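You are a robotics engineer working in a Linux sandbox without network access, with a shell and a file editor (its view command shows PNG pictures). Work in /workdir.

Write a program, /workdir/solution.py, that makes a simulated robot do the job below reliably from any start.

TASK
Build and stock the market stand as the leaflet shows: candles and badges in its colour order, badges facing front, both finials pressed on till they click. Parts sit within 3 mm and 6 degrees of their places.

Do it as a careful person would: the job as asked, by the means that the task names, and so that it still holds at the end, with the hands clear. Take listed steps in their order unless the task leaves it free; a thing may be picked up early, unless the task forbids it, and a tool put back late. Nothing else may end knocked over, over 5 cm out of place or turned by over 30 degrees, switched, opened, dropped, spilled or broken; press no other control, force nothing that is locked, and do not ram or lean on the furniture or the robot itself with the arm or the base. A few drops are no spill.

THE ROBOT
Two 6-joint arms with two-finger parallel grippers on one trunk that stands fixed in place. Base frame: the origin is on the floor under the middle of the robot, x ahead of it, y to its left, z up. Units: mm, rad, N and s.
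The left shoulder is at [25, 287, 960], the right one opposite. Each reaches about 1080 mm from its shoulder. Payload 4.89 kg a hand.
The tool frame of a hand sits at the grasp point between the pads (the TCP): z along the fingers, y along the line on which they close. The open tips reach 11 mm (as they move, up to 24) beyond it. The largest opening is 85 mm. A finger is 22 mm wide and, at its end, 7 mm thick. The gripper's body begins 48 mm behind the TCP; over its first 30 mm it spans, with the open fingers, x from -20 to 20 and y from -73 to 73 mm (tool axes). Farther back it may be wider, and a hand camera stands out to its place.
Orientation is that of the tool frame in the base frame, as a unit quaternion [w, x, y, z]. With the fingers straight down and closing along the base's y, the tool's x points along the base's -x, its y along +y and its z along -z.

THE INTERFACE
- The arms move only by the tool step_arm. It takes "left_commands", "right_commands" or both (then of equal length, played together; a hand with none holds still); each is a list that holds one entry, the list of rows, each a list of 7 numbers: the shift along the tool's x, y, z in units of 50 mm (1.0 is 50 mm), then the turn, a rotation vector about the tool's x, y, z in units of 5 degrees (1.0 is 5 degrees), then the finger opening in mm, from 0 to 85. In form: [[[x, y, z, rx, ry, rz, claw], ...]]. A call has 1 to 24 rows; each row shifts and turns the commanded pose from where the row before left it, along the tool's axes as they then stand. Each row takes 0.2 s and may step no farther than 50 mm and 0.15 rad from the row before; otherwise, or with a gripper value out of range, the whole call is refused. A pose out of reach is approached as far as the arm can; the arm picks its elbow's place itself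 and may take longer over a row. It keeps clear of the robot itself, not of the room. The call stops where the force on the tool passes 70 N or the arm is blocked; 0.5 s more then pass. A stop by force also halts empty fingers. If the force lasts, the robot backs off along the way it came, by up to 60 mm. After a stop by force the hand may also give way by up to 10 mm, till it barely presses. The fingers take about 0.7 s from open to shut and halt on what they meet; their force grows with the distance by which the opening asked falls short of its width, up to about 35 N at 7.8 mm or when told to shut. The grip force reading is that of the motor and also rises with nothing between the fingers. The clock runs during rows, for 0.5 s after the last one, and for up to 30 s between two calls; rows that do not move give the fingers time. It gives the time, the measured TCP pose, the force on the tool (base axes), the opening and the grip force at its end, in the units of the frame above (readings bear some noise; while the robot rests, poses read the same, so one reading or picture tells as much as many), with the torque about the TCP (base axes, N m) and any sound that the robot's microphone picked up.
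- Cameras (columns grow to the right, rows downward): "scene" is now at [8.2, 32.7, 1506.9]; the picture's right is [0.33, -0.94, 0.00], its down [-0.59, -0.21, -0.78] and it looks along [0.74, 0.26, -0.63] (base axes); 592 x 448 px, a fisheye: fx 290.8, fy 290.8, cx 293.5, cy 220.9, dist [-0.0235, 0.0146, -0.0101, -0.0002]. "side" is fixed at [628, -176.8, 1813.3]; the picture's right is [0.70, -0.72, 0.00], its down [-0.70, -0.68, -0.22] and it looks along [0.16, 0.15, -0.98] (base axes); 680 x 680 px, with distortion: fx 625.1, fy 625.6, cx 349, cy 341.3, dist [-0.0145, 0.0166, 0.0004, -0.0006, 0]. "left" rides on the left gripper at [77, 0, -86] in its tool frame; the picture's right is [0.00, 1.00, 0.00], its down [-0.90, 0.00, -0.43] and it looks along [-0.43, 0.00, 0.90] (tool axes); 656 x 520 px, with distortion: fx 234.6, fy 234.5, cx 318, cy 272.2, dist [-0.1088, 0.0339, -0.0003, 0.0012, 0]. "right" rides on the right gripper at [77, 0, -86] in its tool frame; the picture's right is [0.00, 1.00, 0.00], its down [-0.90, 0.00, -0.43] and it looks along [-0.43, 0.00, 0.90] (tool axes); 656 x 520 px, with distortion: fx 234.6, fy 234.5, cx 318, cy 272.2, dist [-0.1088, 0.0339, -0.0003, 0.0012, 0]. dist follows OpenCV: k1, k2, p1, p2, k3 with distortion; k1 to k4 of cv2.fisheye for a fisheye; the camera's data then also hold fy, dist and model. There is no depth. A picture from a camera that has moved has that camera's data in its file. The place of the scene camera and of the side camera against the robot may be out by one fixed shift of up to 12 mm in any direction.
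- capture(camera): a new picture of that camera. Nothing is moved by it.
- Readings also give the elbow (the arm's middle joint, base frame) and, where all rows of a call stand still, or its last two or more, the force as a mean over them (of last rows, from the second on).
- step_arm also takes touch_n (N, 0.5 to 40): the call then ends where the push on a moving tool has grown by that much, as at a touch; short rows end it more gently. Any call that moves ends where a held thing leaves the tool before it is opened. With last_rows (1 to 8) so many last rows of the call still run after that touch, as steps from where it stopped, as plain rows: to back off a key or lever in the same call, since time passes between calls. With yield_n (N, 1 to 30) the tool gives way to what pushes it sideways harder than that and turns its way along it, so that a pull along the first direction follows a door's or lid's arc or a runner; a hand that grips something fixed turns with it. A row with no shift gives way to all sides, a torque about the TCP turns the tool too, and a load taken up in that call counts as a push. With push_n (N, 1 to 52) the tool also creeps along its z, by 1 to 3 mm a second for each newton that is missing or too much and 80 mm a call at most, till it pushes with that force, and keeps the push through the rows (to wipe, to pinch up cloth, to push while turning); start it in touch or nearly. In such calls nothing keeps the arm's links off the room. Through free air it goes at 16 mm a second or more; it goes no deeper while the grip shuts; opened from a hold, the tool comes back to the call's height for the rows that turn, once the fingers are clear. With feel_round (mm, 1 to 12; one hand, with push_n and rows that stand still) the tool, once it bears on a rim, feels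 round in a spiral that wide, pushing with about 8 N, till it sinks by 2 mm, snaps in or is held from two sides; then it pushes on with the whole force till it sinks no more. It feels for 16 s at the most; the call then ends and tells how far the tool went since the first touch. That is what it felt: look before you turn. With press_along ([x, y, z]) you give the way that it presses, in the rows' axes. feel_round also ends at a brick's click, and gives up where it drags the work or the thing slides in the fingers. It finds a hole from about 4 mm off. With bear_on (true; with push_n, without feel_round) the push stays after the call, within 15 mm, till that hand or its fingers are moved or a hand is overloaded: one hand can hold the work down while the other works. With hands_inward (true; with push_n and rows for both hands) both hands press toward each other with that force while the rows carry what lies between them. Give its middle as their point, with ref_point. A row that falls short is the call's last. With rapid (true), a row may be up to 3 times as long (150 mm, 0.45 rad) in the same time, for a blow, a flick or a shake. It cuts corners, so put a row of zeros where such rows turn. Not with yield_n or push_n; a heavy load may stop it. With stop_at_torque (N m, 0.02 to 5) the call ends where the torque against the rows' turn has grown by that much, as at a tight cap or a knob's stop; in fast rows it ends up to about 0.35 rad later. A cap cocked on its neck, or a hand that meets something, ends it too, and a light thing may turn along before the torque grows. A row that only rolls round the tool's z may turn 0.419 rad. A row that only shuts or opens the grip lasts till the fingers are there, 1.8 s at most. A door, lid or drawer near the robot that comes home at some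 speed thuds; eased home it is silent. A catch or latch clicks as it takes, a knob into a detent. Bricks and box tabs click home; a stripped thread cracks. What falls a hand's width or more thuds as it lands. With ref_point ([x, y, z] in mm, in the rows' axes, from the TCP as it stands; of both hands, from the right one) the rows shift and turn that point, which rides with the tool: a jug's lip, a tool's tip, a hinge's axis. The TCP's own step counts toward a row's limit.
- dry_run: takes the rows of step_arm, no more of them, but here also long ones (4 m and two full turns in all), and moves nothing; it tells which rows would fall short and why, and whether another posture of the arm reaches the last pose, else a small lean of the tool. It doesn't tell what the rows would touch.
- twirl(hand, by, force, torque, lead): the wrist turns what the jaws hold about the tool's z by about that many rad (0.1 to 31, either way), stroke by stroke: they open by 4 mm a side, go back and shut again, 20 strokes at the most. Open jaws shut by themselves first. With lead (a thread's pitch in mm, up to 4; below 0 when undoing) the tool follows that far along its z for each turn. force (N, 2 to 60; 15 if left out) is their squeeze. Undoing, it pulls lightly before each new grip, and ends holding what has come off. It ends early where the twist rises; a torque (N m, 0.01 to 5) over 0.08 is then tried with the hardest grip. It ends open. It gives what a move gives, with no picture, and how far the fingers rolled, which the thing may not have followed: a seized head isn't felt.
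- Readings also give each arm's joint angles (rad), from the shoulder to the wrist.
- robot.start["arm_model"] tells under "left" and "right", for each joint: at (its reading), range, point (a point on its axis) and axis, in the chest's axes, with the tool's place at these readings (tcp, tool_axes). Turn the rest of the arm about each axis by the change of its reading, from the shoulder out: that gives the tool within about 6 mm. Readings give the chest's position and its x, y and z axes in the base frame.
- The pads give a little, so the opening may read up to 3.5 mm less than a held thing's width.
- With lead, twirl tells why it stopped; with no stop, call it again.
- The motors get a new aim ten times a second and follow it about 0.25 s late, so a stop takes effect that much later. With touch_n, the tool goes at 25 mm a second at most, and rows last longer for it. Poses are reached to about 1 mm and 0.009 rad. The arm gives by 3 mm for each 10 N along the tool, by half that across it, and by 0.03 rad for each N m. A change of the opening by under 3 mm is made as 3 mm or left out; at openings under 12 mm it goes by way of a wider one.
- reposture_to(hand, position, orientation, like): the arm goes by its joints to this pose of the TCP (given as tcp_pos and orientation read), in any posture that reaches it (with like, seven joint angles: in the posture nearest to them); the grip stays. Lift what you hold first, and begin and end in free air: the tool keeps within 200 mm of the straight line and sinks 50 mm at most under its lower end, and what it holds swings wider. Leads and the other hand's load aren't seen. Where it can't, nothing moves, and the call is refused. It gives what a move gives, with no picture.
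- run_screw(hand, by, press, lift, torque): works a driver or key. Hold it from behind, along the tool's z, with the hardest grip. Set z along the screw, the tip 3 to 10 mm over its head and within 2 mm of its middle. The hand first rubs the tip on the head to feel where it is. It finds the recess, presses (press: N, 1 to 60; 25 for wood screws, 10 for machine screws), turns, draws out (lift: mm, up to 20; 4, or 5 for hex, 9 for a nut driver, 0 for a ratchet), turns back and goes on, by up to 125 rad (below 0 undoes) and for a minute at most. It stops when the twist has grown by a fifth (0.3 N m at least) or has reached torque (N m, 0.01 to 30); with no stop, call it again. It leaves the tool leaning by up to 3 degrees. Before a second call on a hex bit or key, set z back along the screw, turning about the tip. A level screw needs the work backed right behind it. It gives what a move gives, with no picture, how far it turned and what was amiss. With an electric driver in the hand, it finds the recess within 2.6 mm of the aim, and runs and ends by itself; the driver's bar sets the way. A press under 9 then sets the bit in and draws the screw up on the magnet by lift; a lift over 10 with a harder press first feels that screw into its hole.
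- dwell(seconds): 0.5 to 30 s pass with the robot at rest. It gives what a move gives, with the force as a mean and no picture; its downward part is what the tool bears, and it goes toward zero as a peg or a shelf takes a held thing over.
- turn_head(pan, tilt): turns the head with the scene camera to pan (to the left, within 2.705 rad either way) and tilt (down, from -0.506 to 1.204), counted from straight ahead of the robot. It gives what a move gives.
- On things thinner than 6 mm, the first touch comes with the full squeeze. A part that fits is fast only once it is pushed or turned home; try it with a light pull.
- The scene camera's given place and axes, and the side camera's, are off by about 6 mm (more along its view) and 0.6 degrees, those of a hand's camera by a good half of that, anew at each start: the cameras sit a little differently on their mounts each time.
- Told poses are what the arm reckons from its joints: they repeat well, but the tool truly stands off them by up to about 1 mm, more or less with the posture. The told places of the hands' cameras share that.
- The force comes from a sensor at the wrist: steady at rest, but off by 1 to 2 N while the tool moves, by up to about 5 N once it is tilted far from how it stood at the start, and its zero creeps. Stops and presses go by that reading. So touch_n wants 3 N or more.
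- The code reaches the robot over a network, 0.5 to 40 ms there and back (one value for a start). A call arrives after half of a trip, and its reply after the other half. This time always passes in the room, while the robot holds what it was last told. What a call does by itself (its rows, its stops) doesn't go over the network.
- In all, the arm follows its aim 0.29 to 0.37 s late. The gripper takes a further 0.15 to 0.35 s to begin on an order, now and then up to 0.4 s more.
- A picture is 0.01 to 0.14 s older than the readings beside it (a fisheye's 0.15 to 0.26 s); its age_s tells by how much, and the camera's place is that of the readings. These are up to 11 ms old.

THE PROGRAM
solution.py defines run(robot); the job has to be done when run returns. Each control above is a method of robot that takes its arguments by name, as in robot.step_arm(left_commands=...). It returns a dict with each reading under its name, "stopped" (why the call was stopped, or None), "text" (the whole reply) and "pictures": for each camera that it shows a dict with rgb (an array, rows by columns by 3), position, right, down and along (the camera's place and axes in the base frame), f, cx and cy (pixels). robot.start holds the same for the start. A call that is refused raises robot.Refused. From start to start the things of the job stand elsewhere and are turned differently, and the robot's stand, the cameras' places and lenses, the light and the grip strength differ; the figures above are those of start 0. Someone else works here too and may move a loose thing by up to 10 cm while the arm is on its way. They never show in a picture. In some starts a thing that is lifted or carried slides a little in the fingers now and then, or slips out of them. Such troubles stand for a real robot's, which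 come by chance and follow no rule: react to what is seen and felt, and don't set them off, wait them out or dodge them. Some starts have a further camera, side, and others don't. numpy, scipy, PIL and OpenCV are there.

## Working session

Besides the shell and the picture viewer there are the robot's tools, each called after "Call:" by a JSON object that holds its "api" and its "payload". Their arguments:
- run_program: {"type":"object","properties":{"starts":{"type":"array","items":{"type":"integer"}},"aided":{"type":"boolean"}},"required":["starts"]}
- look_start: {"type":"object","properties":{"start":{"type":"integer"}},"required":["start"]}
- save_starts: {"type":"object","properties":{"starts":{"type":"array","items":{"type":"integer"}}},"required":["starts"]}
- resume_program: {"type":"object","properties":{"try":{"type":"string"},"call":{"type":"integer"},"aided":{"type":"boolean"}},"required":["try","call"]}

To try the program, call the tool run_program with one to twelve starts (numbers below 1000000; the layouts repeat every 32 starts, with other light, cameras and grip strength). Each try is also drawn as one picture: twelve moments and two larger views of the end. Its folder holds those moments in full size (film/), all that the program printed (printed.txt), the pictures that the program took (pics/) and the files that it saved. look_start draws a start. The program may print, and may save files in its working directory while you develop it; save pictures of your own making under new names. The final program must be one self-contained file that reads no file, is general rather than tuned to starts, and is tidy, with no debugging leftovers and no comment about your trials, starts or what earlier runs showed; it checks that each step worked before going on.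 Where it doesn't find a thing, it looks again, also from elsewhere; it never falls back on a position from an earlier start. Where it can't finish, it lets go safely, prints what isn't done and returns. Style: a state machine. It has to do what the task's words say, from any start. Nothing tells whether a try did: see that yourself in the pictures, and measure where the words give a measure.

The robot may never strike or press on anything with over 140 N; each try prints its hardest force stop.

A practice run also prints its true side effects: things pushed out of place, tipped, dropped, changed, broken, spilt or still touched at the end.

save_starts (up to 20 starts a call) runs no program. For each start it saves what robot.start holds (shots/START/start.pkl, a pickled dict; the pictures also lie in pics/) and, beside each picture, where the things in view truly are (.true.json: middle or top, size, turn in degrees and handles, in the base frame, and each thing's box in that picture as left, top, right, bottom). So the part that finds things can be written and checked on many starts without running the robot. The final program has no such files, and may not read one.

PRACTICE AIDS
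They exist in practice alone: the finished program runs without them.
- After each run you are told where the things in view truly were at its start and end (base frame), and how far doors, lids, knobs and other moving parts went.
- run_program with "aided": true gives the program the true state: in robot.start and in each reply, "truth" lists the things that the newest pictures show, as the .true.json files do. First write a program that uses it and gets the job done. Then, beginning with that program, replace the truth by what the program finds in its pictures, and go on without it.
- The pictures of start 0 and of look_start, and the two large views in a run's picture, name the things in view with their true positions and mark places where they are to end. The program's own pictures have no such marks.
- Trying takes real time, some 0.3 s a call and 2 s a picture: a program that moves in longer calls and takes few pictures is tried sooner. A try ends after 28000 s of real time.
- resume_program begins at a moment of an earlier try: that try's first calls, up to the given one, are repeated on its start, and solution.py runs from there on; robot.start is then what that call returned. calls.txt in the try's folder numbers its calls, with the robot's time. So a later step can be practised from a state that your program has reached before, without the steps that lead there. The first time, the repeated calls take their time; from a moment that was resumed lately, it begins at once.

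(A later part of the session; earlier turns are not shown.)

```bash
cd /workdir && cat src/d_find.py src/e_arm.py
```

```text
# ---------------------------------------------------------------------------
# Finding things on the table
# ---------------------------------------------------------------------------

WORK_AREA = ((520.0, 1280.0), (-640.0, 700.0))
CELL = 4.0
FULL_TURN, HALF_TURN = np.arange(-180, 180, 3.0), np.arange(-90, 90, 2.0)
TELLING = {"cream": "white", "amber": "bright amber", "orange": "bright amber"}       # shades that no wood has


class ColourMap:
    """What some views say about the colours on level planes over the table: 1 yes, -1 no, 0 not seen."""

    def __init__(self, views, known=(), area=WORK_AREA):
        self.views, self.area = views, area
        self.solids = {view: [thing.solid(view) for thing in known] for view in views}
        self.levels, self.layers = {}, {}

    def level(self, z):
        if z not in self.levels:
            points = level_grid(*self.area, CELL, z)
            flat, self.levels[z] = points.reshape(-1, 3), []
            for view in self.views:
                seen = view.shows(flat)
                seen[seen] = ~hidden(view.eye[:3, 3], flat[seen], self.solids[view], 2.0, 6.0)
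                self.levels[z].append((seen.reshape(points.shape[:2]), view.colours(view.pixels(points))))
        return self.levels[z]

    def layer(self, z, colour):
        z = TABLE_Z + 6.0 * round((z - TABLE_Z) / 6.0)
        if (z, colour) not in self.layers:
            votes = sum(seen * (2.0 * is_colour(rgb, colour) - 1) for seen, rgb in self.level(z))
            count = sum(seen.astype(float) for seen, _ in self.level(z))
            self.layers[z, colour] = np.pad((votes / np.maximum(count, 1)).astype(np.float32), 60)
        return self.layers[z, colour]

    def places(self, marks, stance, yaws, count):
        """The best level places for a thing with these marks that stands like stance: score and pose."""
        points = carry(stance, [point for point, _, _ in marks])
        layers = [self.layer(point[2], colour) for point, (_, colour, _) in zip(points, marks)]
        weights = np.array([weight for _, _, weight in marks], np.float32)
        rows, columns = np.array(layers[0].shape) - 120
        scores = np.zeros((len(yaws), rows, columns), np.float32)
        for score, yaw in zip(scores, yaws):
            cells = np.round(carry(turn(EZ, yaw), points)[:, :2] / CELL).astype(int) + 60
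            for (i, j), layer, weight in zip(cells, layers, weights / np.abs(weights).sum()):
                score += weight * layer[i:i + rows, j:j + columns]
        found = []
        for _ in range(count):
            k, i, j = np.unravel_index(scores.argmax(), scores.shape)
            place = shift(self.area[0][0] + i * CELL, self.area[1][0] + j * CELL) @ turn(EZ, yaws[k]) @ stance
            found.append((float(scores[k, i, j]), place))
            alike = np.abs((np.asarray(yaws) - yaws[k] + 180) % 360 - 180) < 20
            scores[alike, max(i - 4, 0):i + 5, max(j - 4, 0):j + 5] = -9
        return found

    def table_area(self):
        """The ranges of x and y over which the grey of the table top shows."""
        grey = cv2.medianBlur(np.uint8(self.layer(TABLE_Z, "grey")[60:-60, 60:-60] > 0), 7)
        _, labels, sizes, _ = cv2.connectedComponentsWithStats(grey)
        points = level_grid(*self.area, CELL, TABLE_Z)[labels == 1 + sizes[1:, cv2.CC_STAT_AREA].argmax()]
        return [tuple(np.percentile(points[:, i], (0.2, 99.8))) for i in (0, 1)]

    def room_around(self, thing):
        """A function that tells how far points lie inside the free table top, were the thing not there."""
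        points = level_grid(*self.area, CELL, TABLE_Z)
        own = (np.abs(carry(inverse(thing.world()), points)[..., :2]) < thing.shape.boxes[0, 3:5] + 6).all(-1)
        free = np.uint8(own | (self.layer(TABLE_Z, "grey")[60:-60, 60:-60] > 0))
        free = cv2.medianBlur(cv2.morphologyEx(free, cv2.MORPH_CLOSE, np.ones((3, 3), np.uint8)), 3)
        room = CELL * (distance_transform_edt(free) - distance_transform_edt(1 - free))

        def room_at(spots):
            cells = np.round((spots[..., :2] - points[0, 0, :2]) / CELL).astype(int)
            return room[tuple(np.moveaxis(np.clip(cells, 0, np.array(room.shape) - 1), -1, 0))]
        return room_at


def best_order(table, colours):
    """The likeliest order of the colours, its score and its lead over the next, from a table [place, colour]."""
    scores = {order: table[range(len(order)), order].sum() for order in itertools.permutations(range(len(colours)))}
    first, second = sorted(scores, key=scores.get, reverse=True)[:2]
    return [colours[i] for i in first], scores[first], scores[first] - scores[second]


class Figure:
    """A picture on the leaflet with a row of parts: their spots, bare paper, and the landmarks of each colour."""

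    INKS = {"red": (0.6, 0.16, 0.19), "orange": (0.66, 0.36, 0.22), "yellow": (0.78, 0.62, 0.22),
            "green": (0.25, 0.42, 0.26), "blue": (0.2, 0.28, 0.47), "purple": (0.37, 0.23, 0.46)}

    def __init__(self, colours, spots, paper, **landmarks):
        self.colours, self.spots, self.paper, self.landmarks = colours, spots, paper, landmarks

    def glance(self, view, leaflet):
        """How well a view shows the landmarks, and the colours of the row that lies among them."""
        def sample(points, shifts):
            world = carry(leaflet.world() @ SHEET, shifts.reshape(-1, 1, 3) + np.pad(points, ((0, 0), (0, 1))))
            return view.colours(view.pixels(world)) * view.shows(world)[..., None]

        shifts = level_grid((-24, 25), (-12, 13), 1.0, 0.0).reshape(-1, 3)
        paper = sample(self.paper, shifts)
        white = np.percentile(paper, 85, axis=(0, 1)) + 1
        fits = [likeness(sample(points, shifts) / white, name).mean(1) for name, points in self.landmarks.items()]
        fits = np.prod(fits, 0) * (np.minimum((paper / white).min(2), 1) ** 3).mean(1)
        row = sample(self.spots, shifts[fits.argmax()] + level_grid((-3, 4), (-3, 4), 1.5, 0.0)) / white
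        return fits.max() * row.any(2).all(), row.mean(0)

    def read(self, views, leaflet):
        """The order of the colours, where the two views that show it best are clear about it and agree; else None."""
        def pattern(rgb):
            return unit(np.ravel(rgb - np.mean(rgb, 0))).reshape(-1, 3)

        inks, orders = pattern([self.INKS[name] for name in self.colours]), []
        for shown, row in sorted((self.glance(view, leaflet) for view in views), key=lambda glance: -glance[0])[:2]:
            order, score, lead = best_order(pattern(row) @ inks.T, self.colours)
            log("figure", round(float(shown), 2), round(score, 2), round(lead, 2), order)  #dev
            orders.append(order if shown > 0.02 and score > 0.85 and lead > 0.04 else None)
        return orders[0] if orders[0] == orders[1] else None


BADGE_FIGURE = Figure(          # the finished stand
    ("orange", "green", "blue", "purple"), [(-102 + 11.9 * i, 60.5 - 1.15 * i) for i in ROW],
    paper=[(-139, 72), (-65, 68), (-102, 86), (-149, 52), (-56, 48), (-120, 87), (-84, 84)],
    red=[(-129, 84), (-74.5, 78)],
    teal=[(x, 49.5 - 0.11 * (x + 100)) for x in (-138, -120, -106, -91, -66)],
    pink=[(x, 34 - 0.1 * (x + 100)) for x in (-135, -120, -106, -91, -77)])
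CANDLE_FIGURE = Figure(         # the stand from above
    ("red", "yellow", "green", "purple"), [(104.5 + 26.9 * i, 30.3) for i in ROW],
    paper=[(22, 30), (22, 60), (186, 30), (186, 60), (110, 86), (160, 86)],
    red=[(x + dx, 60.3) for x in (54.5, 154.5) for dx in (-2, 2)],
    teal=[(x, y) for x in (60, 105, 150) for y in (51, 69)],
    pink=[(104.5 + 26.9 * i, 30.3) for i in range(-2, 3)])


def around(point, reach):
    return (point[0] - reach, point[0] + reach), (point[1] - reach, point[1] + reach)


def track(views, root, things):
    """Bring a thing and what it carries up to date; the share of their edges that the views bear out."""
    group = [thing for thing in things if root in thing.lineage()]
    fit(views, {thing: thing.play for thing in group}, things, (5, 3, 2))
    if agreement(views, group, things) < 0.75:
        refit(views, root, [root.pose], 3 * np.array(root.play), things, (16, 10, 6, 3, 2))
    return agreement(views, group, things)


def track_load(views, part, things, resting=False):
    """Bring the pose of a part in the fingers up to date. Unless it is resting, it may have slid and swung far.

    The hand's own camera sees it edge-on, so a slide shows clearly only on a wide part, or in a second view.
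    """
    spread = part.play
    if len(views) > 1:
        spread = np.where(part.play > 1, 4, 1) * part.play
    fit(views, {part: spread}, things, (5, 3, 2))
    telling = len(views) > 1 or np.ptp(part.shape.corners[:, 0]) > 100
    if telling and not resting and agreement(views[-1:], [part], things) < 0.8:
        down = unit(-views[0].tool[2, :3] * (1, 0, 1))
        starts = [pose(PAD_MIDDLE + slid * down) @ turn(EY, swung) @ pose(-PAD_MIDDLE) @ part.home
                  for slid in (0, 7, 14, 22, -6) for swung in (0, -7, 7, -15, 15, -26, 26)]
        refit(views, part, starts, 2 * part.play, things, (8, 4, 2))


def seek_on_rack(views, part, things):
    """Where the edges do not bear out the place of a shelf or the sign, try the next likeliest ones."""
    if agreement(views, [part], things) < 0.9:
        colours = ColourMap(views, [thing for thing in things if thing is not part])
        places = [T for z in (RACK_Z, RACK_Z - 8) for _, T in colours.places(part.shape.marks, shift(z=z), HALF_TURN, 5)]
        refit(views, part, places, ON_RACK, things, (12, 8, 4, 2))
        refit(views, part, [part.pose @ shift(x) for x in (-30, -15, 15, 30)], ON_RACK, things, (12, 8, 4, 2))


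def seek_moved(views, root, things):
    """Fit the base or the tray, with what it carries, from the likeliest places near where it was."""
    group = [thing for thing in things if root in thing.lineage()]
    marks = [(carry(inverse(root.pose) @ thing.world(), point), colour, weight)
             for thing in group for point, colour, weight in thing.shape.marks]
    others = [thing for thing in things if thing not in group]
    colours = ColourMap(views, others, around(root.pose[:2, 3], 330))
    found = colours.places(marks, shift(z=TABLE_Z), yaw_of(root.pose) + np.arange(-60, 61, 2.0), 5)
    refit(views, root, [T for _, T in found], ON_TABLE, things, (12, 8, 4, 2))


class Stain:
    """Where a view has a part's colour over the table: above 0 yes, below 0 no, 0 where that cannot be told."""

    SPAN, GRAIN = 1.8, 0.009        # of the undistorted picture, in tangents

    def __init__(self, view, part, things):
        self.back = inverse(view.eye)
        rays = 1500 * level_grid((-self.SPAN, self.SPAN), (-self.SPAN, self.SPAN), self.GRAIN, 1.0)
        far, eye = carry(view.eye, rays.reshape(-1, 3)), view.eye[:3, 3]
        shade = TELLING.get(part.colour, part.colour)
        own = is_colour(view.colours(view.lens(rays)), shade).ravel()
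        alike = [thing.solid(view) for thing in things if thing is not part
                 and (TELLING.get(thing.colour, thing.colour) == shade or thing.kind == "leaflet")]
        votes = np.where(own & hidden(eye, far, [TABLE], 0, 0), 1.0, -0.5) * view.shows(far)
        votes[own] *= ~hidden(eye, far[own], alike, 2, 0)
        self.votes = np.float32(votes.reshape(rays.shape[:2]))
        self.blur(2.0)

    def blur(self, width):
        self.soft = cv2.GaussianBlur(self.votes, (0, 0), width)

    def at(self, points):
        """The votes at points, and where these are in the picture."""
        local = carry(self.back, points)
        cells = (local[..., :2] / np.maximum(local[..., 2:], 1) + self.SPAN) / self.GRAIN + 0.5
        cells = np.clip(cells, 0, len(self.soft) - 1)
        return self.soft[cells[..., 0].astype(int), cells[..., 1].astype(int)], cells

    def cover(self, bodies):
        """For each body of points, how much more of the picture it covers with the colour than without."""
        votes, cells = self.at(bodies)
        cells = cells - cells.mean(1, keepdims=True)
        return votes.mean(1) * np.abs(np.linalg.det(cells.transpose(0, 2, 1) @ cells)) ** 0.3


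def poses_by_colour(views, part, things, area):
    """Resting poses in which a part accounts for most of its colour in the views, the best first.

    They are found by a random search uphill.
    """
    stains, chance = [Stain(view, part, things) for view in views], np.random.default_rng(len(views))
    body = part.shape.body[:64] - part.shape.middle
    agility = 8 / np.sqrt((body ** 2).mean(0).sum() - (body ** 2).mean(0) + 200)      # rad about each of its axes
    grid = level_grid(*area, 7.0, TABLE_Z + 300).reshape(-1, 3)
    grounds = np.full(len(grid), TABLE_Z + 20)
    for thing in things:
        if thing is not part and thing.kind != "leaflet":
            corners = carry(thing.world(), thing.shape.corners)
            over = ((grid > corners.min(0) - 30) & (grid < corners.max(0) + 30))[:, :2].all(1)
            grounds[over] = np.maximum(grounds[over], min(corners[:, 2].max(), TABLE_Z + 110))
    nearest = cKDTree(grid[:, :2])

    def settled(middles, turns):
        """The middles, moved so that the part neither floats nor sinks into the table, and their scores."""
        points = middles[:, None] + body @ turns.transpose(0, 2, 1)
        lowest, (off, i) = points[..., 2].min(1), nearest.query(middles[:, :2])
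        drop = (np.clip(lowest, TABLE_Z, grounds[i] + 4) - lowest)[:, None] * EZ
        return middles + drop, sum(stain.cover(points + drop[:, None]) for stain in stains) - 1e6 * (off > 7)

    reach = np.abs(body).max()
    spots = np.vstack([(grid * (1, 1, 0) + z * EZ)[z < grounds + min(reach, 50)] for z in TABLE_Z + np.arange(4, 160, 10)])
    votes = np.array([stain.at(spots)[0] for stain in stains])
    spots = spots[np.argsort(-(np.sqrt(votes + 0.51) * (votes != 0)).sum(0))[:int(30 + 12 * reach)]]
    turns = Rotation.random(6000, chance).as_matrix()
    middles, scores = settled(chance.choice(spots, 6000), turns)
    for size in np.geomspace(1.0, 0.06, 24):
        best = np.argsort(-scores)[:int(60 + 200 * size)]
        for stain in stains:
            stain.blur(0.4 + 1.3 * size)
        steps = chance.normal(0, size, (10, len(best), 6)) * np.linspace(0, 1, 10)[:, None, None]
        swings = Rotation.from_rotvec((steps[..., 3:] * agility).reshape(-1, 3)).as_matrix()
        turns = (turns[best] @ swings.reshape(10, -1, 3, 3)).reshape(-1, 3, 3)
        middles, scores = settled((middles[best] + 12 * steps[..., :3]).reshape(-1, 3), turns)
        kept = scores.reshape(10, -1).argmax(0) * len(best) + np.arange(len(best))
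        middles, turns, scores = middles[kept], turns[kept], scores[kept]
    return [pose(middles[i], turns[i]) @ pose(-part.shape.middle) for i in np.argsort(-scores)]


def turned_over(part, T, turns):
    """A part's poses after each of the turns about its middle."""
    return [T @ pose(part.shape.middle) @ each @ pose(-part.shape.middle) for each in turns]


def levelled(part, T):
    """A part's pose, set square on the ground where it very nearly is so; a round part gets a level y."""
    if part.shape.rounds:
        T = T @ turn(EZ, np.degrees(np.arctan2(-T[2, 1], -T[2, 0])))
    up = T[2, :3]
    swing = np.cross(np.eye(3)[np.abs(up).argmax()] * np.sign(up[np.abs(up).argmax()]), up)
    if np.linalg.norm(swing) * np.ptp(part.shape.corners, axis=0).max() > (4 if part.kind == "finial" else 3):
        return T
    return turned_over(part, T, [pose(axes=spin(swing))])[0]


def likely_poses(views, part, things, area):
    """Where a lost part may be: where its colour is, straight under where it was, or shifted on the level."""
    middle, places = pose(part.shape.middle), []
    for T in poses_by_colour(views, part, things, area):
        if all(distance(T @ middle, other @ middle) > 6 or abs(T[:3, 2] @ other[:3, 2]) < 0.97 for other in places):
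            places.append(T)
    flips = [np.eye(4)] + [turn(axis, 180) for axis in np.eye(3)[:1 if part.shape.rounds else 3]]
    starts = [start for T in places[:3] for start in turned_over(part, T, flips)]
    starts += [at_height(part.world(), z) for z in (TABLE_Z + 3, RACK_Z)]
    if part.shape.marks:
        colours = ColourMap(views, [thing for thing in things if thing is not part], area)
        yaws = [0] if part.shape.rounds else HALF_TURN
        starts += [T for z in (TABLE_Z, RACK_Z) for _, T in colours.places(part.shape.marks, shift(z=z), yaws, 2)]
    return starts


def faces_rightly(views, badge):
    """Whether the views from behind a badge show its colour in its middle, and those from the front its button."""
    ring, score = carry(badge.world() @ shift(0, -2, 28.5) @ turn(EX, 90), 10.5 * np.array(compass(12))), 0.0
    for view in views:
        coloured = is_colour(view.colours(view.pixels(ring)), badge.colour)
        score += unit(view.eye[:3, 3] - ring[0]) @ badge.world()[:3, 1] * (view.shows(ring) @ (coloured - 0.5))
    return score > 0


def is_plausible(views, part, things):
    """Whether the views bear out a loose part's pose; a tall one does not stand on its tip."""
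    if part.kind in ("candle", "post") and lean_of(part.pose) > 150:
        return False
    needed = 0.7 if part.colour == "cream" else 0.38        # paper and glare are cream too, so edges have to tell
    return (presence(views, part, things) > 0.5 and agreement(views, [part], things) > needed
            and (part.kind != "badge" or faces_rightly(views, part)))


def best_fit(views, part, starts, last, things):
    """The best pose that a loose part's fit reaches from the starts; None where the views bear out none."""
    found = []
    for start in starts:
        part.lay(start)
        for view in views:
            view.wobble = np.zeros(6)
        fit(views, {part: (4, 4, 4, 20, 20, 1) if part.kind == "finial" else ANYHOW}, things, (8, 5, 3, 2))
        # Of two poses that look alike, the likelier has turned over less and has its foot nearer to the old place.
        doubt = lean_of(inverse(last) @ part.pose) / 30 + np.hypot(*(part.pose - last)[:2, 3]) / 25
        log("  seek", part.middle(), part.pose[:3, 2], part.pose[:3, 1], edge_count(views, [part], things), round(merit(views, [part], things)), round(presence(views, part, things), 2), round(doubt, 1), quiet=True)  #dev
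        if is_plausible(views, part, things):
            found.append((merit(views, [part], things) - doubt, part.pose))
    return max(found, key=lambda one: one[0])[1] if found else None


def seek_part(views, part, things, area):
    """Find a part wherever and however it lies in an area; False, and no change, where the views do not show it."""
    last = part.world()
    T = best_fit(views, part, likely_poses(views, part, things, area), last, things)
    if T is not None and part.kind == "finial":
        turns = [turn(EZ, yaw) @ turn(EY, lean) for lean in (45, 90, 135) for yaw in range(0, 360, 45)]
        T = best_fit(views, part, turned_over(part, T, [np.eye(4), turn(EY, 180)] + turns), last, things)
    part.lay(last if T is None else T, LOOSE)
    return T is not None


# ---------------------------------------------------------------------------
# The arms
# ---------------------------------------------------------------------------

DOWN = turn(EY, 180)            # the tool with its fingers down and its camera on the robot's side
ARM_LENGTH = 817.0              # upper arm and forearm
WRIST_LINK, TOOL_LENGTH = 100.0, 242.0
MAX_STRETCH = ARM_LENGTH - 9.0
MAX_ROLL, MAX_LEAN = 168.0, 70.0
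STIFFNESS = 3.3                 # N for each mm that the arm gives
PAD_MIDDLE = np.array([0, 0, 12.0])
WRIST_BOX = np.array([[0, 0, 0, 55, 55, 55]], float)


class Trouble(Exception):
    """A step did not work out."""


def tool_pose(position, yaw=0.0, tilt=0.0, cant=0.0):
    """Tilt swings the fingers away from the camera's side; cant swings them along the closing line."""
    return pose(position) @ turn(EZ, yaw) @ turn((cant, -tilt, 0), 1) @ DOWN


def tool_angles(T):
    upright = T @ DOWN
    swing = unit(np.cross(EZ, upright[:3, 2])) * lean_of(upright)
    yaw = yaw_of(turn(swing, -1) @ upright)
    cant, pitch, _ = carry(turn(EZ, -yaw), swing)
    return np.array([yaw, -pitch, cant])


def way_out(T, slant):
    """The way along which the open fingers leave a part at the tool pose T: so many degrees off the steepest."""
    up = EZ - T[2, 1] * T[:3, 1]
    return carry(turn(T[:3, 1], slant), unit(up) if np.linalg.norm(up) > 0.7 else -T[:3, 2])


class Hand:
    """One arm with its gripper and camera."""

    def __init__(self, robot, name):
        self.robot, self.name = robot, name
        self.sign = 1.0 if name == "left" else -1.0
        start, model = robot.start, robot.start["arm_model"][name]
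        points = np.array(model["point"], float)
        self.shoulder = points[0] + start["chest position"]
        self.offset = float((points[5] - points[0]) @ np.array(model["axis"][1]))
        u, _, vt = np.linalg.svd(np.array(model["tool_axes"], float).T)
        self.told_mount = inverse(pose(start[name + "_tcp_pos"], u @ vt)) @ camera_pose(start["pictures"][name])
        self.mount, self.gain = self.told_mount.copy(), np.ones(3, np.float32)
        self.claw, self.load, self.skew, self.sounds = 85.0, None, np.eye(4), ""
        self.note(start)
        self.free_force = self.force        # the last reading with nothing touched

    def note(self, reply):
        w, x, y, z = reply[self.name + "_orientation"]
        self.tool = pose(reply[self.name + "_tcp_pos"], Rotation.from_quat([x, y, z, w]).as_matrix()) @ self.skew
        self.force = np.array(reply[self.name + "_force"], float)
        self.opening = float(reply[self.name + "_opening"])
        self.stopped = reply.get("stopped")
        self.sounds += reply.get("heard") or ""

    def posture(self, T):
        """Stretch of the arm, roll of the last joint, and the places of the wrist's joints, for tool poses."""
        x, z = T[..., :3, 0], T[..., :3, 2]
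        wrist = T[..., :3, 3] - TOOL_LENGTH * z
        dx, dy = wrist[..., 0] - self.shoulder[0], wrist[..., 1] - self.shoulder[1]
        heading = np.arctan2(dy, dx) - np.arcsin(np.clip(self.offset / np.hypot(dx, dy), -1, 1))
        across = np.stack([-np.sin(heading), np.cos(heading), 0 * heading], -1)
        link = unit(np.cross(z, across))
        knuckle = wrist - WRIST_LINK * link
        forearm_end = knuckle - self.offset * across
        roll = np.degrees(np.arctan2((np.cross(link, x) * z).sum(-1), -(link * x).sum(-1)))
        return np.linalg.norm(forearm_end - self.shoulder, axis=-1), roll, (knuckle, forearm_end)

    def strain(self, T):
        """How awkward tool poses are for the arm; endless where it cannot reach them."""
        stretch, roll, (knuckle, forearm_end) = self.posture(T)
        lean = np.degrees(np.arccos(np.clip(-T[..., 2, 2], -1, 1)))
        sideways = np.abs((unit(knuckle - forearm_end) * T[..., :3, 2]).sum(-1))
        cost = (np.maximum(stretch - 750, 0) / 45) ** 2 + (np.maximum(np.abs(roll) - 135, 0) / 25) ** 2
        cost = cost + (roll / 250) ** 2 + (np.maximum(lean - 48, 0) / 12) ** 2
        fits = (stretch <= MAX_STRETCH) & (np.abs(roll) <= MAX_ROLL) & (lean <= MAX_LEAN) & (sideways < 0.88)
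        return np.where(fits, cost, np.inf)

    def within_reach(self, T):
        """The pose, drawn level toward the shoulder as far as is needed to reach it."""
        for _ in range(8):
            excess = self.posture(T)[0] - MAX_STRETCH
            if excess <= 0:
                break
            T = pose(unit((self.shoulder - T[:3, 3]) * (1, 1, 0)) * (excess + 1.0)) @ T
        return T

    def solids(self, T, opening):
        wrist = [(pose(point), WRIST_BOX) for point in self.posture(T)[2]]
        return [(T, np.vstack([finger_boxes(opening), HAND_BODY]))] + wrist

    def line(self, A, B, step=45.0):
        """Poses from A to B, turning the way round that the last joint allows."""
        first, last = tool_angles(A), tool_angles(B)
        wanted = self.posture(B)[1] - self.posture(A)[1]
        change = last - first
        change[0] -= 360 * np.round((change[0] - wanted) / 360)
        count = int(max(1, np.ceil(distance(A, B) / step), np.ceil(np.abs(change).sum() / 8.0)))
        poses = [tool_pose(A[:3, 3] + s * (B[:3, 3] - A[:3, 3]), *(first + s * change))
                 for s in np.arange(1, count + 1) / count]
        return [self.within_reach(T) for T in poses[:-1]] + [B]

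    def follow(self, poses, **options):
        """Go through the poses; False where the move was stopped."""
        rows, last = [], self.tool
        for T in poses:
            twist = twist_between(last, T)
            count = int(max(1, np.ceil(np.linalg.norm(twist[:3]) / 49), np.ceil(np.linalg.norm(twist[3:]) / 0.145)))
            for i in range(count):
                along = spin(twist[3:] * i / count).T @ twist[:3]
                rows.append([*along / count / 50, *np.degrees(twist[3:]) / count / 5])
            last = T
        for chunk in np.array_split(np.array(rows), -(-len(rows) // 24)):
            self.send(chunk, **options)
            if self.stopped:
                return False
        return True

    def send(self, rows, **options):
        commands = [[[float(v) for v in row] + [float(self.claw)] for row in rows]]
        self.note(self.robot.step_arm(**{self.name + "_commands": commands}, **options))
        if self.load and (self.opening < 1.0 or "left the tool" in (self.stopped or "")):
            self.let_go()
            raise Trouble("the part slipped out of the fingers")

    def go(self, T, step=45.0, **options):
        return self.follow(self.line(self.tool, T, step), **options)

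    def glide(self, offset, step=45.0, **options):
        """Shift the tool without turning it."""
        count = int(np.ceil(max(np.linalg.norm(offset), 0.1) / step))
        return self.follow([pose(np.array(offset) * (i + 1) / count) @ self.tool for i in range(count)], **options)

    def rise(self, height, step=45.0, **options):
        return self.glide((self.within_reach(shift(z=height) @ self.tool) - self.tool)[:3, 3], step, **options)

    def press(self, force, **options):
        """Push straight down."""
        self.send(np.zeros((3, 6)), push_n=force, press_along=[float(v) for v in -self.tool[2, :3]], **options)

    def bears(self):
        """Whether something under the hand has stopped it or holds it up."""
        return bool(self.stopped) or self.force[2] > self.free_force[2] + 2.2

    def grip(self, opening):
        self.claw = opening
        self.send(np.zeros((1, 6)))

    def take(self, thing, held):
        """From now on the thing rides with the tool, at the pose held, and slides about the pads if at all."""
        closing = np.abs(held[1, :3])
        thing.lay(held, np.r_[1.5 - 1.1 * closing, 0.4 + 1.6 * closing])
        self.load, thing.holder, thing.home = thing, self, held
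        thing.pivot = carry(inverse(held), PAD_MIDDLE)

    def let_go(self):
        self.load.lay(self.load.world())
        self.load = None

    def look(self):
        return View(self, self.robot.capture(camera=self.name)["pictures"][self.name], self.opening)

    def trust(self, view):
        """Take the tool to be where a fitted view, just taken, has it."""
        self.skew = inverse(view.told_tool) @ view.tool
        self.tool = view.tool
```

```bash
cd /workdir && cat src/f_plan.py
```

```text
# ---------------------------------------------------------------------------
# Planning: clearance, grips and routes
# ---------------------------------------------------------------------------

FAR = 30.0                      # wider gaps count as this wide
TILTS = (-20, -10, 0, 8, 16, 24, 32, 40, 48)
PAD_WIDTH = 22.0
FIRST_LIFT = 18.0               # frees a part from its place in the tray or on the rack
SAG = 30.0                      # how far a part may slide down in the fingers unseen


def box_set(solids):
    """Middles, axes and half sizes, in the base frame, of all the boxes of some solids."""
    return (np.vstack([carry(T, boxes[:, :3]) for T, boxes in solids]),
            np.vstack([np.broadcast_to(T[:3, :3].T, (len(boxes), 3, 3)) for T, boxes in solids]),
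            np.vstack([boxes[:, 3:] for _, boxes in solids]))


def obstacles_of(things, but=None, table=True):
    return box_set([TABLE] * table + [thing.solid() for thing in things if thing is not but])


def gaps(solids, obstacles):
    """For each box of the obstacles, the gap to the nearest box of the solids; below 0 where they overlap."""
    (middle_a, axes_a, half_a), (middle_b, axes_b, half_b) = box_set(solids), obstacles
    apart = middle_b[None] - middle_a[:, None]
    outside = np.maximum(np.abs(np.einsum("jkl,ijl->ijk", axes_b, apart)) - half_b, 0)
    i, j = np.nonzero(np.linalg.norm(outside, axis=2) - np.linalg.norm(half_a, axis=1)[:, None] < FAR)
    crossed = np.cross(axes_a[i][:, :, None], axes_b[j][:, None]).reshape(-1, 9, 3)
    ways = unit(np.concatenate([axes_a[i], axes_b[j], crossed + 1e-6 * EZ], 1))
    room = (np.abs(ways @ apart[i, j, :, None]) - np.abs(ways @ axes_a[i].transpose(0, 2, 1)) @ half_a[i, :, None]
            - np.abs(ways @ axes_b[j].transpose(0, 2, 1)) @ half_b[j, :, None])
    result = np.full(len(middle_b), FAR)
    np.minimum.at(result, j, room.max((1, 2), initial=-np.inf))
    return result


class Grip:
    """The tool's pose in a part's axes, the width between the pads, and what speaks against it."""

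    def __init__(self, T, width, cost, slack, grounded=False):
        self.pose, self.width, self.opening, self.cost = T, width, width + slack, cost
        self.grounded = grounded        # the finger tips have to scrape what the part lies on

    def squared(self, held):
        """A part's pose in the tool once the pads have squared and centred it."""
        swing = pose(axes=spin(np.cross(held[:3, :3] @ self.pose[:3, 1], EY)))
        square = pose(PAD_MIDDLE) @ swing @ pose(-PAD_MIDDLE) @ held
        return shift(y=-(square @ self.pose)[1, 3]) @ square


class Handling:
    """How a kind of part is held and seated.

    A hold is a pose in the part's axes, at the lowest height of the finger tips, with the height
    over it where the pads should bear, and a cost. The part looks the same after each of its
    turns. It may land on ledges at some heights over its seat; the first is the rim, on which
    it rests squarely when shifted by beside. The hand is clear of it once it has risen by clear.
    """

    def __init__(self, kind, holds, width, turns, ledges, beside, clear, slacks=(9,), tilts=TILTS):
        self.kind, self.ledges, self.beside, self.clear = kind, ledges, beside, clear
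        self.turns = np.array([turn(EZ, 360.0 * i / turns) for i in range(turns)])
        self.grips, body = [], box_set([(np.eye(4), SHAPES[kind].boxes)])
        for (hold, bearing, cost), tilt, flip in itertools.product(holds, tilts, (0, 180) if turns == 1 else (0,)):
            T = hold @ turn(EZ, flip) @ self.over_hold(width, bearing, tilt)
            cost += ((tilt - 8) / (24 if tilt > 8 else 18)) ** 2
            if gaps([(T, HAND_BODY)], body).min() > 3:
                self.grips += [Grip(T, width, cost + 2 * (slacks[0] - slack), slack) for slack in slacks]

    @staticmethod
    def over_hold(width, bearing, tilt):
        """The tool's pose over a hold, with the pads' lowest corner level with it and their middle over it."""
        t, tip = np.radians(max(abs(tilt), 0.01)), finger_reach(width)
        behind = bearing * np.tan(t)
        ahead = min(bearing / np.tan(t), PAD_WIDTH / np.cos(t) - behind)
        along = (behind - ahead) / 2 - tip * np.sin(t) + PAD_WIDTH / 2 * np.cos(t)
        return tool_pose((np.sign(tilt) * along, 0, tip * np.cos(t) + PAD_WIDTH / 2 * np.sin(t)), 0, tilt)

    def grips_at(self, T):
        """The grips on a part at the pose T: the usual ones where it stands upright, else pinches from above."""
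        if lean_of(T) < 6:
            return self.grips
        grips, up, body = [], T[2, :3], box_set([(np.eye(4), SHAPES[self.kind].boxes)])
        for point, axis, width, bearings, cost in PINCHES[self.kind]:
            if abs(up @ axis) > 0.7:
                continue
            over = unit(up - (up @ axis) * axis)
            hold = pose(point, np.c_[np.cross(axis, over), axis, over])
            for bearing, tilt, flip in itertools.product(bearings, range(-72, 49, 8), (0, 180)):
                tool = hold @ shift(z=-bearing) @ turn(EZ, flip) @ self.over_hold(width, bearing, tilt)
                grounded = bearing < 1          # then only the pads' corners get a hold, so the tool has to tilt
                awkward = cost + 5 / (bearing + 1) + (tilt / 60) ** 2 + (grounded and abs(tilt) < 12)
                fits = gaps([(tool, np.vstack([finger_boxes(width + 2), HAND_BODY]))], body).min() > 0.3
                if fits and (tilt or not grounded):
                    grips.append(Grip(tool, width, awkward, 10.0, grounded))
        return grips

    def strains(self, hand, T, grip):
        """The tool's poses for a grip on each turn of a part at T, and their strain there and on the way up."""
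        tools = T @ self.turns @ grip
        return tools, np.maximum(hand.strain(tools), hand.strain(shift(z=self.clear) @ tools))


def holds_along(floor, bearing):
    return [(shift(x, 0, floor), bearing, (x / 45) ** 2) for x in (0, -25, 25, -50, 50, -75, 75)]


HANDLING = {handling.kind: handling for handling in (
    Handling("base", [(shift(x, 0, 14.5) @ turn(EZ, 90), 2.5, 0) for x in (-140, 140)], 20, 1, (), None, 25,
             slacks=(3,), tilts=(0,)),
    Handling("side", [(shift(10, 0, 42), 15, 0), (shift(30, 0, 56), 15, 0.8), (shift(-24, 0, 22), 15, 1.2)],
             9, 1, (12,), (0, 5.5), 66),
    Handling("candle shelf", holds_along(1.5, 6), 54, 2, (16,), (5, 0), 35),
    Handling("badge shelf", holds_along(1.5, 6), 54, 2, (16,), (5, 0), 35),
    Handling("badge", [(shift(0, -2, 21), 9, 0)], 6, 1, (9,), (0, 3.5), 45, slacks=(9, 5.5)),
    Handling("candle", [(shift(z=55), 12, 0)], 22, 24, (48,), (0, 4.5), 60),
    Handling("post", [(shift(z=60), 13, 0), (shift(z=68), 9, 0.5)], 14, 24, (11,), (0, 4.5), 72),
    Handling("sign", holds_along(14, 11), 16, 2, (46, 37), (0, 4.5), 58),
    Handling("finial", [(shift(z=2.5), 5.5, 0)], 20, 24, (9,), None, 30),
)}


# Where a fallen part can be pinched: point, closing line, width, heights of the point over the finger tips, cost.
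PINCHES = {
    "side": [((10, 0, 57), EY, 9, (15,), 0), ((30, 0, 71), EY, 9, (15, 8), 0), ((-30, 0, 42), EY, 9, (15,), 0.5),
             ((30, 0, 70), EX, 60, (3, 8), 0), ((30, 0, 93), EX, 26, (3, 6), 1), ((-30, 0, 57), EX, 26, (3, 6), 2)],
    "candle shelf": [((x, 0, 6), EY, 54, (4.5, 2.5), abs(x) / 45) for x in (0, -40, 40)],
    "badge shelf": [((x, 0, 6), EY, 54, (4.5, 2.5), abs(x) / 45) for x in (0, -40, 40)],
    "badge": [((0, -2, 30), EY, 6, (8,), 0), ((0, 0, 28), EZ, 56, (3.5, 0.1), 4)]
             + [((0, 0, z), EX, 36, (3.5, 0.1), 2 + abs(z - 30) / 8) for z in (30, 20, 40)],
    "candle": [((0, 0, z), EY, 22, (9, 5), 0) for z in (68, 62)],
    "post": [((0, 0, z), EY, 14, (5.5, 3.5), 0) for z in (72, 55)] + [((0, 0, 100), EY, 8, (10, 4), 2)],
    "sign": [((x, 0, 22), EY, 16, (10, 5), abs(x) / 45) for x in (0, -40, 40)]
            + [((x, 0, 18), EZ, 36, (6.5,), abs(x) / 45) for x in (0, -40, 40)],
    "finial": [((0, 0, 8), EY, 20, (7, 4), 0), ((0, 0, 9.75), EZ, 19.5, (6, 3), 1)],
}


def crowding(hand, tool, opening, obstacles):
    """A cost for what stands near the hand at a pose; endless where it would touch."""
    gap = gaps(hand.solids(tool, opening), obstacles)
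    return ((np.maximum(8 - gap, 0) / 5) ** 2).sum() if gap.min() > 0.5 else np.inf


def roomiest(hand, tools, costs, opening, obstacles):
    """The cost and the index of the best of some tool poses, with their crowding counted in."""
    best = (np.inf, 0)
    for i in np.argsort(costs):
        if costs[i] >= best[0]:
            break
        best = min(best, (costs[i] + crowding(hand, tools[i], opening, obstacles), i))
    return best


def free_slant(hand, tool, opening, load, clear, obstacles):
    """The slant of a free way for the hand down to a pose, and up from there with the load; None if there is none."""
    for slant in (0, 20, -20, 40, -40):
        over = way_out(tool, slant) * clear
        moves = [pose(share * over + z * EZ) for share in (0, 0.5) for z in (0, FIRST_LIFT)][1:]
        moves += [pose(over + z * EZ) for z in range(0, 181, 20)]
        if (gaps([solid for move in moves for solid in hand.solids(move @ tool, opening)], obstacles).min() > 0.5
                and gaps([(move @ load[0], load[1]) for move in moves], obstacles).min() > -1):
            return slant
    return None


class Plan:
    """Which hand takes a part with which grip and from which slant, and with which of its turns it is taken and seated."""

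    def __init__(self, cost, part, hand, grip, slant=0, pick_turn=np.eye(4), seat_turn=np.eye(4)):
        self.cost, self.part, self.hand, self.grip, self.slant = cost, part, hand, grip, slant
        self.pick_turn, self.seat_turn, self.clear = pick_turn, seat_turn, HANDLING[part.kind].clear


def plan_move(part, start, seat, hands, things):
    """The best plan that brings a part from the pose start to the pose seat, or None."""
    handling, options, best = HANDLING[part.kind], [], None
    grips = handling.grips_at(start)
    poses = np.array([grip.pose for grip in grips]).reshape(-1, 1, 4, 4)
    for hand in hands:
        ends = [handling.strains(hand, T, poses) for T in (start, seat)]
        least = np.array([grip.cost for grip in grips]) + sum(strains.min(1) for _, strains in ends)
        options += [(least[i], hand, grips[i], [(tools[i], strains[i]) for tools, strains in ends])
                    for i in np.nonzero(np.isfinite(least))[0]]
    obstacles = obstacles_of(things, but=part)
    for least, hand, grip, ends in sorted(options, key=lambda option: option[0]):
        if least >= (best.cost if best else np.inf):
            break
        cost_a, a = roomiest(hand, *ends[0], grip.opening, obstacles)
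        cost_b, b = roomiest(hand, *ends[1], grip.opening, obstacles) if cost_a < np.inf else (np.inf, 0)
        if grip.cost + cost_a + cost_b >= (best.cost if best else np.inf):
            continue
        load = start, part.shape.boxes
        slant = 0 if part.parent else free_slant(hand, ends[0][0][a], grip.opening, load, handling.clear, obstacles)
        if slant is not None:
            best = Plan(grip.cost + cost_a + cost_b, part, hand, grip, slant, handling.turns[a], handling.turns[b])
    return best


def resting_poses(part, stances, near, things, room_at):
    """Poses for laying a part on the free table in one of the stances, the nearest places first."""
    spots = level_grid((660, 900), (-460, 461), 40.0, TABLE_Z).reshape(-1, 3)
    obstacles, taken = obstacles_of(things, but=part, table=False), []
    for spot in spots[np.argsort(np.linalg.norm(spots - near, axis=1))]:
        if room_at(spot) < 40 or any(np.linalg.norm(spot - other) < 100 for other in taken):
            continue
        for stance in stances:
            corners = carry(stance, part.shape.corners)
            T = pose(spot - (*carry(stance, part.shape.middle)[:2], corners[:, 2].min())) @ stance
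            if room_at(carry(T, part.shape.corners)).min() > 15 and gaps([(T, part.shape.boxes)], obstacles).min() > 25:
                taken.append(spot)
                yield T


def plan_turn_over(part, seats, hands, things, room_at):
    """A plan and a goal for laying a fallen part down afresh, so that it can be taken to one of the seats."""
    flat, rolled = (turn(EX, -90), turn(EX, 90)), (turn(EY, 90),)
    lying = {"side": flat, "badge": flat, "post": rolled, "candle": rolled, "finial": rolled}.get(part.kind, ())
    lying += () if part.kind in ("side", "badge", "post") else (np.eye(4),)
    stances = [turn(EZ, yaw) @ stance for yaw in range(0, 360, 30) for stance in lying]
    options = []
    for goal in itertools.islice(resting_poses(part, stances, (720, 0, TABLE_Z), things, room_at), 120):
        plan = plan_move(part, part.world(), shift(z=3) @ goal, hands, things)     # the finger tips may land first
        onward = [plan_move(part, goal, seat, hands, things) for seat in seats] if plan else []
        if any(onward):
            options.append((plan.cost + 2 * min(each.cost for each in onward if each), plan, goal))
        if len(options) == 8:
            break
    return min(options, key=lambda option: option[0], default=(0, None, None))[1:]


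def fingers_at(point, yaw, tilt):
    """The tool's pose with the middle of the shut fingers' tips at a point."""
    return tool_pose(point, yaw, tilt) @ shift(z=-finger_reach(0))


def plan_press(part, hands, things):
    """The hand and the pose with which the shut fingers rest on top of a part."""
    boxes, obstacles = part.shape.boxes, obstacles_of(things, but=part)
    top = carry(part.world(), max(boxes[:, :3] + boxes[:, 3:] * EZ, key=lambda point: point[2]))
    yaws, tilts = np.array(list(itertools.product(range(-180, 180, 15), range(0, 40, 5)))).T
    tools = np.array([fingers_at(top, yaw, tilt) for yaw, tilt in zip(yaws, tilts)])
    options = {hand: roomiest(hand, tools, hand.strain(shift(z=12) @ tools) + (tilts / 6) ** 2, 0, obstacles)
               for hand in hands}
    hand = min(options, key=options.get)
    if options[hand][0] == np.inf:
        raise Trouble("no hand reaches the top of the part")
    return hand, tools[options[hand][1]]


def ways_clear(part, hands, obstacles, area):
    """For each level way along which a hemmed-in part is free to go, the cost of its best shift and that shift."""
    (T, boxes), (middles, axes, halves), handling = part.solid(), obstacles, HANDLING[part.kind]
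    rising = middles[:, 2] + (np.abs(axes[..., 2]) * halves).sum(1) > floor_of(part) + 4
    grips = handling.grips_at(T)[::3]
    tools = T @ np.array([grip.pose for grip in grips]).reshape(-1, 4, 4)
    for way in compass(16):
        rooms, options = [], []
        for drag in np.arange(0, 73, 6.0)[:, None] * way:
            rooms.append(gaps([(pose(drag) @ T, boxes)], obstacles)[rising])
            on_table = all(low + 50 < at < high - 50 for at, (low, high) in zip(part.middle() + drag, area))
            if (rooms[-1] < np.minimum(rooms[0], 0) - 2).any() or (len(rooms) > 1 and not on_table):
                break
            if len(rooms) > 2:
                options.append((((FAR - rooms[-1]) ** 2).sum() / 200 + np.linalg.norm(drag) / 40, drag))
        if options:
            cost, drag = min(options, key=lambda option: option[0])
            picks = [grip.cost + strain + crowding(hand, tool, grip.opening, obstacles) for hand in hands
                     for grip, tool, strain in zip(grips, pose(drag) @ tools, hand.strain(pose(drag) @ tools))
                     if strain < np.inf]
            yield cost + min(picks + [30]), drag


def plan_nudge(part, hands, things, area, whim):
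    """How the shut fingers push a hemmed-in part clear, or roll it by its top: hand, pose, further sinking and shift.

    The larger the whim, the more the choice of the way is left to chance.
    """
    obstacles, body = obstacles_of(things, but=part), box_set([part.solid()])
    chance, foot = np.random.default_rng(whim), (*part.middle()[:2], floor_of(part) + 2.8)
    ways = [(cost + 3 * whim * chance.random(), drag) for cost, drag in ways_clear(part, hands, obstacles, area)]
    for _, drag in sorted(ways, key=lambda option: option[0]):
        heading, options = np.degrees(np.arctan2(drag[1], drag[0])), []
        modes = [(-unit(drag), 0)] + [(EZ, 9)] * bool(part.shape.rounds)
        for yaw, tilt, (back, sinking) in itertools.product(range(0, 360, 45), range(-45, 46, 15), modes):
            T = shift(z=PAD_WIDTH / 2 * np.sin(np.radians(abs(tilt)))) @ fingers_at(foot, heading + yaw, tilt)
            while gaps([(pose(-2 * back) @ T, finger_boxes(0))], body).min() < 0.5:
                T = pose(2 * back) @ T
            path = np.array([shift(z=25) @ T] + [pose(share * drag) @ T for share in (0, 0.5, 1)])
            for hand in hands:
                cost = hand.strain(path).max() + (tilt / 30) ** 2 + yaw % 90 / 15 + sinking
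                if cost < np.inf:
                    cost += max(crowding(hand, tool, 0, obstacles) for tool in path)
                options += [(cost, hand, T, sinking, drag)] * bool(cost < np.inf)
        if options:
            return min(options, key=lambda option: option[0])[1:]
    return None


def effort(bases, demands, hands, things):
    """For each of some poses of the base, what it costs to bring the demanded parts to their places on it."""
    total = np.zeros(len(bases))
    for part, place in demands:
        handling, least = HANDLING[part.kind], np.full(len(bases), 8.0)
        obstacles = obstacles_of(things, but=part)
        for hand, grip in itertools.product(hands, handling.grips):
            pick = roomiest(hand, *handling.strains(hand, part.world(), grip.pose), grip.opening, obstacles)[0]
            if np.isfinite(pick):
                seat = handling.strains(hand, (bases @ place)[:, None], grip.pose)[1].min(1)
                least = np.minimum(least, grip.cost + pick + seat)
        total += least + least ** 2 / 3
    return total


def slide_path(A, B):
    """Poses of a thing that slides on the table from A to B."""
    change = (yaw_of(B) - yaw_of(A) + 180) % 360 - 180
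    steps = np.linspace(0, 1, 2 + int(distance(A, B) / 10 + abs(change) / 3))
    return np.array([pose(s * (B[:3, 3] - A[:3, 3])) @ A @ turn(EZ, s * change) for s in steps])


def wrench_on(path, end):
    """How hard the table's friction twists the grip at x = end along a slide, as a share of the most it can."""
    spread = 140.0              # of the friction round the middle of the base
    x, y, _, _, _, yaw = np.array([twist_between(A, B) for A, B in zip(path, path[1:])]).T
    twist = np.abs(spread ** 2 * yaw - end * y) / np.sqrt(x ** 2 + y ** 2 + (spread * yaw) ** 2 + 1e-9)
    return twist.max() / np.hypot(spread, end)


def plan_slide(base, demands, hands, things, room_at):
    """A plan and a goal for drawing the base to where the work is easiest; None where it is best left."""
    here, handling = base.world(), HANDLING["base"]
    rim = np.c_[base.shape.rows[:, :3], np.ones(len(base.shape.rows))][::3]

    def room(poses):
        return room_at((poses @ rim.T).transpose(0, 2, 1)).min(1)

    moves = np.array(list(itertools.product(range(-240, 41, 20), range(-140, 141, 20), range(-120, 121, 10))), float)
    goals = np.array([shift(x, y) @ here @ turn(EZ, yaw) for x, y, yaw in moves])
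    moves, goals = moves[room(goals) > 6], goals[room(goals) > 6]
    efforts = effort(np.r_[[here], goals], demands, hands, things)
    best, least = None, efforts[0]
    costs = (efforts[1:] + np.maximum(24 - room(goals), 0) / 12
             + 4.0 + np.hypot(*moves[:, :2].T) / 120 + np.abs(moves[:, 2]) / 50)
    obstacles = obstacles_of([thing for thing in things if base not in thing.lineage()])
    for i in np.argsort(costs):
        if costs[i] >= least:
            break
        path = slide_path(here, goals[i])
        squeeze = (np.maximum(4 - room(path).min(), 0) / 8) ** 2
        wrench = {end: 5 * wrench_on(path, 140 * end) ** 4 for end in (-1, 1)}
        for hand, grip in itertools.product(hands, handling.grips):
            cost = grip.cost + costs[i] + squeeze + wrench[np.sign(grip.pose[0, 3])]
            cost += handling.strains(hand, path[:, None], grip.pose)[1].max()
            if cost < least:
                cost += max(crowding(hand, T @ grip.pose, grip.opening, obstacles) for T in path[::2])
                if cost < least:
                    best, least = (Plan(cost, base, hand, grip), goals[i]), cost
    return best


def is_clear(hand, T, obstacles):
    """Whether the hand and its load keep well clear of the obstacles with the tool at T."""
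    load = [(shift(z=-sag) @ T @ hand.load.pose, hand.load.shape.boxes) for sag in (0, SAG - 17) if hand.load]
    return gaps(hand.solids(T, max(hand.opening, hand.claw)) + load, obstacles).min() > 16


def route(hand, goal, things):
    """Poses up, across and down to the goal, as low as keeps the hand and its load well clear.

    A hand that leans far is raised towards upright while it turns, as the wrist could not follow otherwise.
    """
    obstacles = obstacles_of(things, but=hand.load)
    for z in np.arange(max(hand.tool[2, 3], goal[2, 3]), 1200, 15):
        stops = [hand.within_reach(at_height(T, z)) for T in (hand.tool, goal)]
        if any(lean_of(T @ DOWN) > 50 and hand.strain(T) == np.inf for T in hand.line(*stops)[1:-1]):
            stops[1:1] = [hand.within_reach(tool_pose(T[:3, 3], *tool_angles(T) * (1, 0.5, 0.5))) for T in stops]
        if all(is_clear(hand, T, obstacles) for A, B in zip(stops, stops[1:]) for T in [B, A] + hand.line(A, B, 15)):
            return stops + [goal]
    raise Trouble("there is no free way for the hand")


def is_at(part, T):
    return distance(T, part.world()) < 3 and min(angle(T @ other, part.world()) for other in HANDLING[part.kind].turns) < 9


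def floor_of(part):
    return carry(part.world(), part.shape.corners)[:, 2].min()


def rest(part, things):
    """Take a loose part to rest on the table, or on a thing under it, where it very nearly does so."""
    part.pose = levelled(part, part.pose)
    middle, floor = part.middle(), floor_of(part)
    under = [thing for thing in things if thing is not part
             and hidden(middle, np.array([(*middle[:2], floor - 3)]), [thing.solid()], 0, 0)[0]]
    lift = min((z - floor for z in [TABLE_Z] + [top_of([thing]) for thing in under]), key=abs)
    if abs(lift) < 3 and np.abs(part.pose[2, :3]).max() > 0.9999:
        part.pose = shift(z=lift) @ part.pose


def top_of(things):
    return max(carry(thing.world(), thing.shape.corners)[:, 2].max() for thing in things)


def likeliest_spot(misses):
    """Where to try a part next, as an offset from where its seat seems to be, after it missed at these.

    The camera is less sure along its line of sight, which is x, than across it.
    """
    spots = level_grid((-4, 4.1), (-4, 4.1), 0.25, 0.0)[..., :2]
    far = (spots ** 2 * (0.65, 1.3)).sum(-1)
    belief = np.exp(-far / 1.3) + 0.08 * np.exp(-far / 6.0)
    for miss in misses:
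        belief *= 1 - 0.9 * np.exp(-(((spots - miss) ** 2).sum(-1) / 0.5) ** 2)
    return spots.reshape(-1, 2)[cv2.GaussianBlur(belief, (0, 0), 2.0).argmax()]
```

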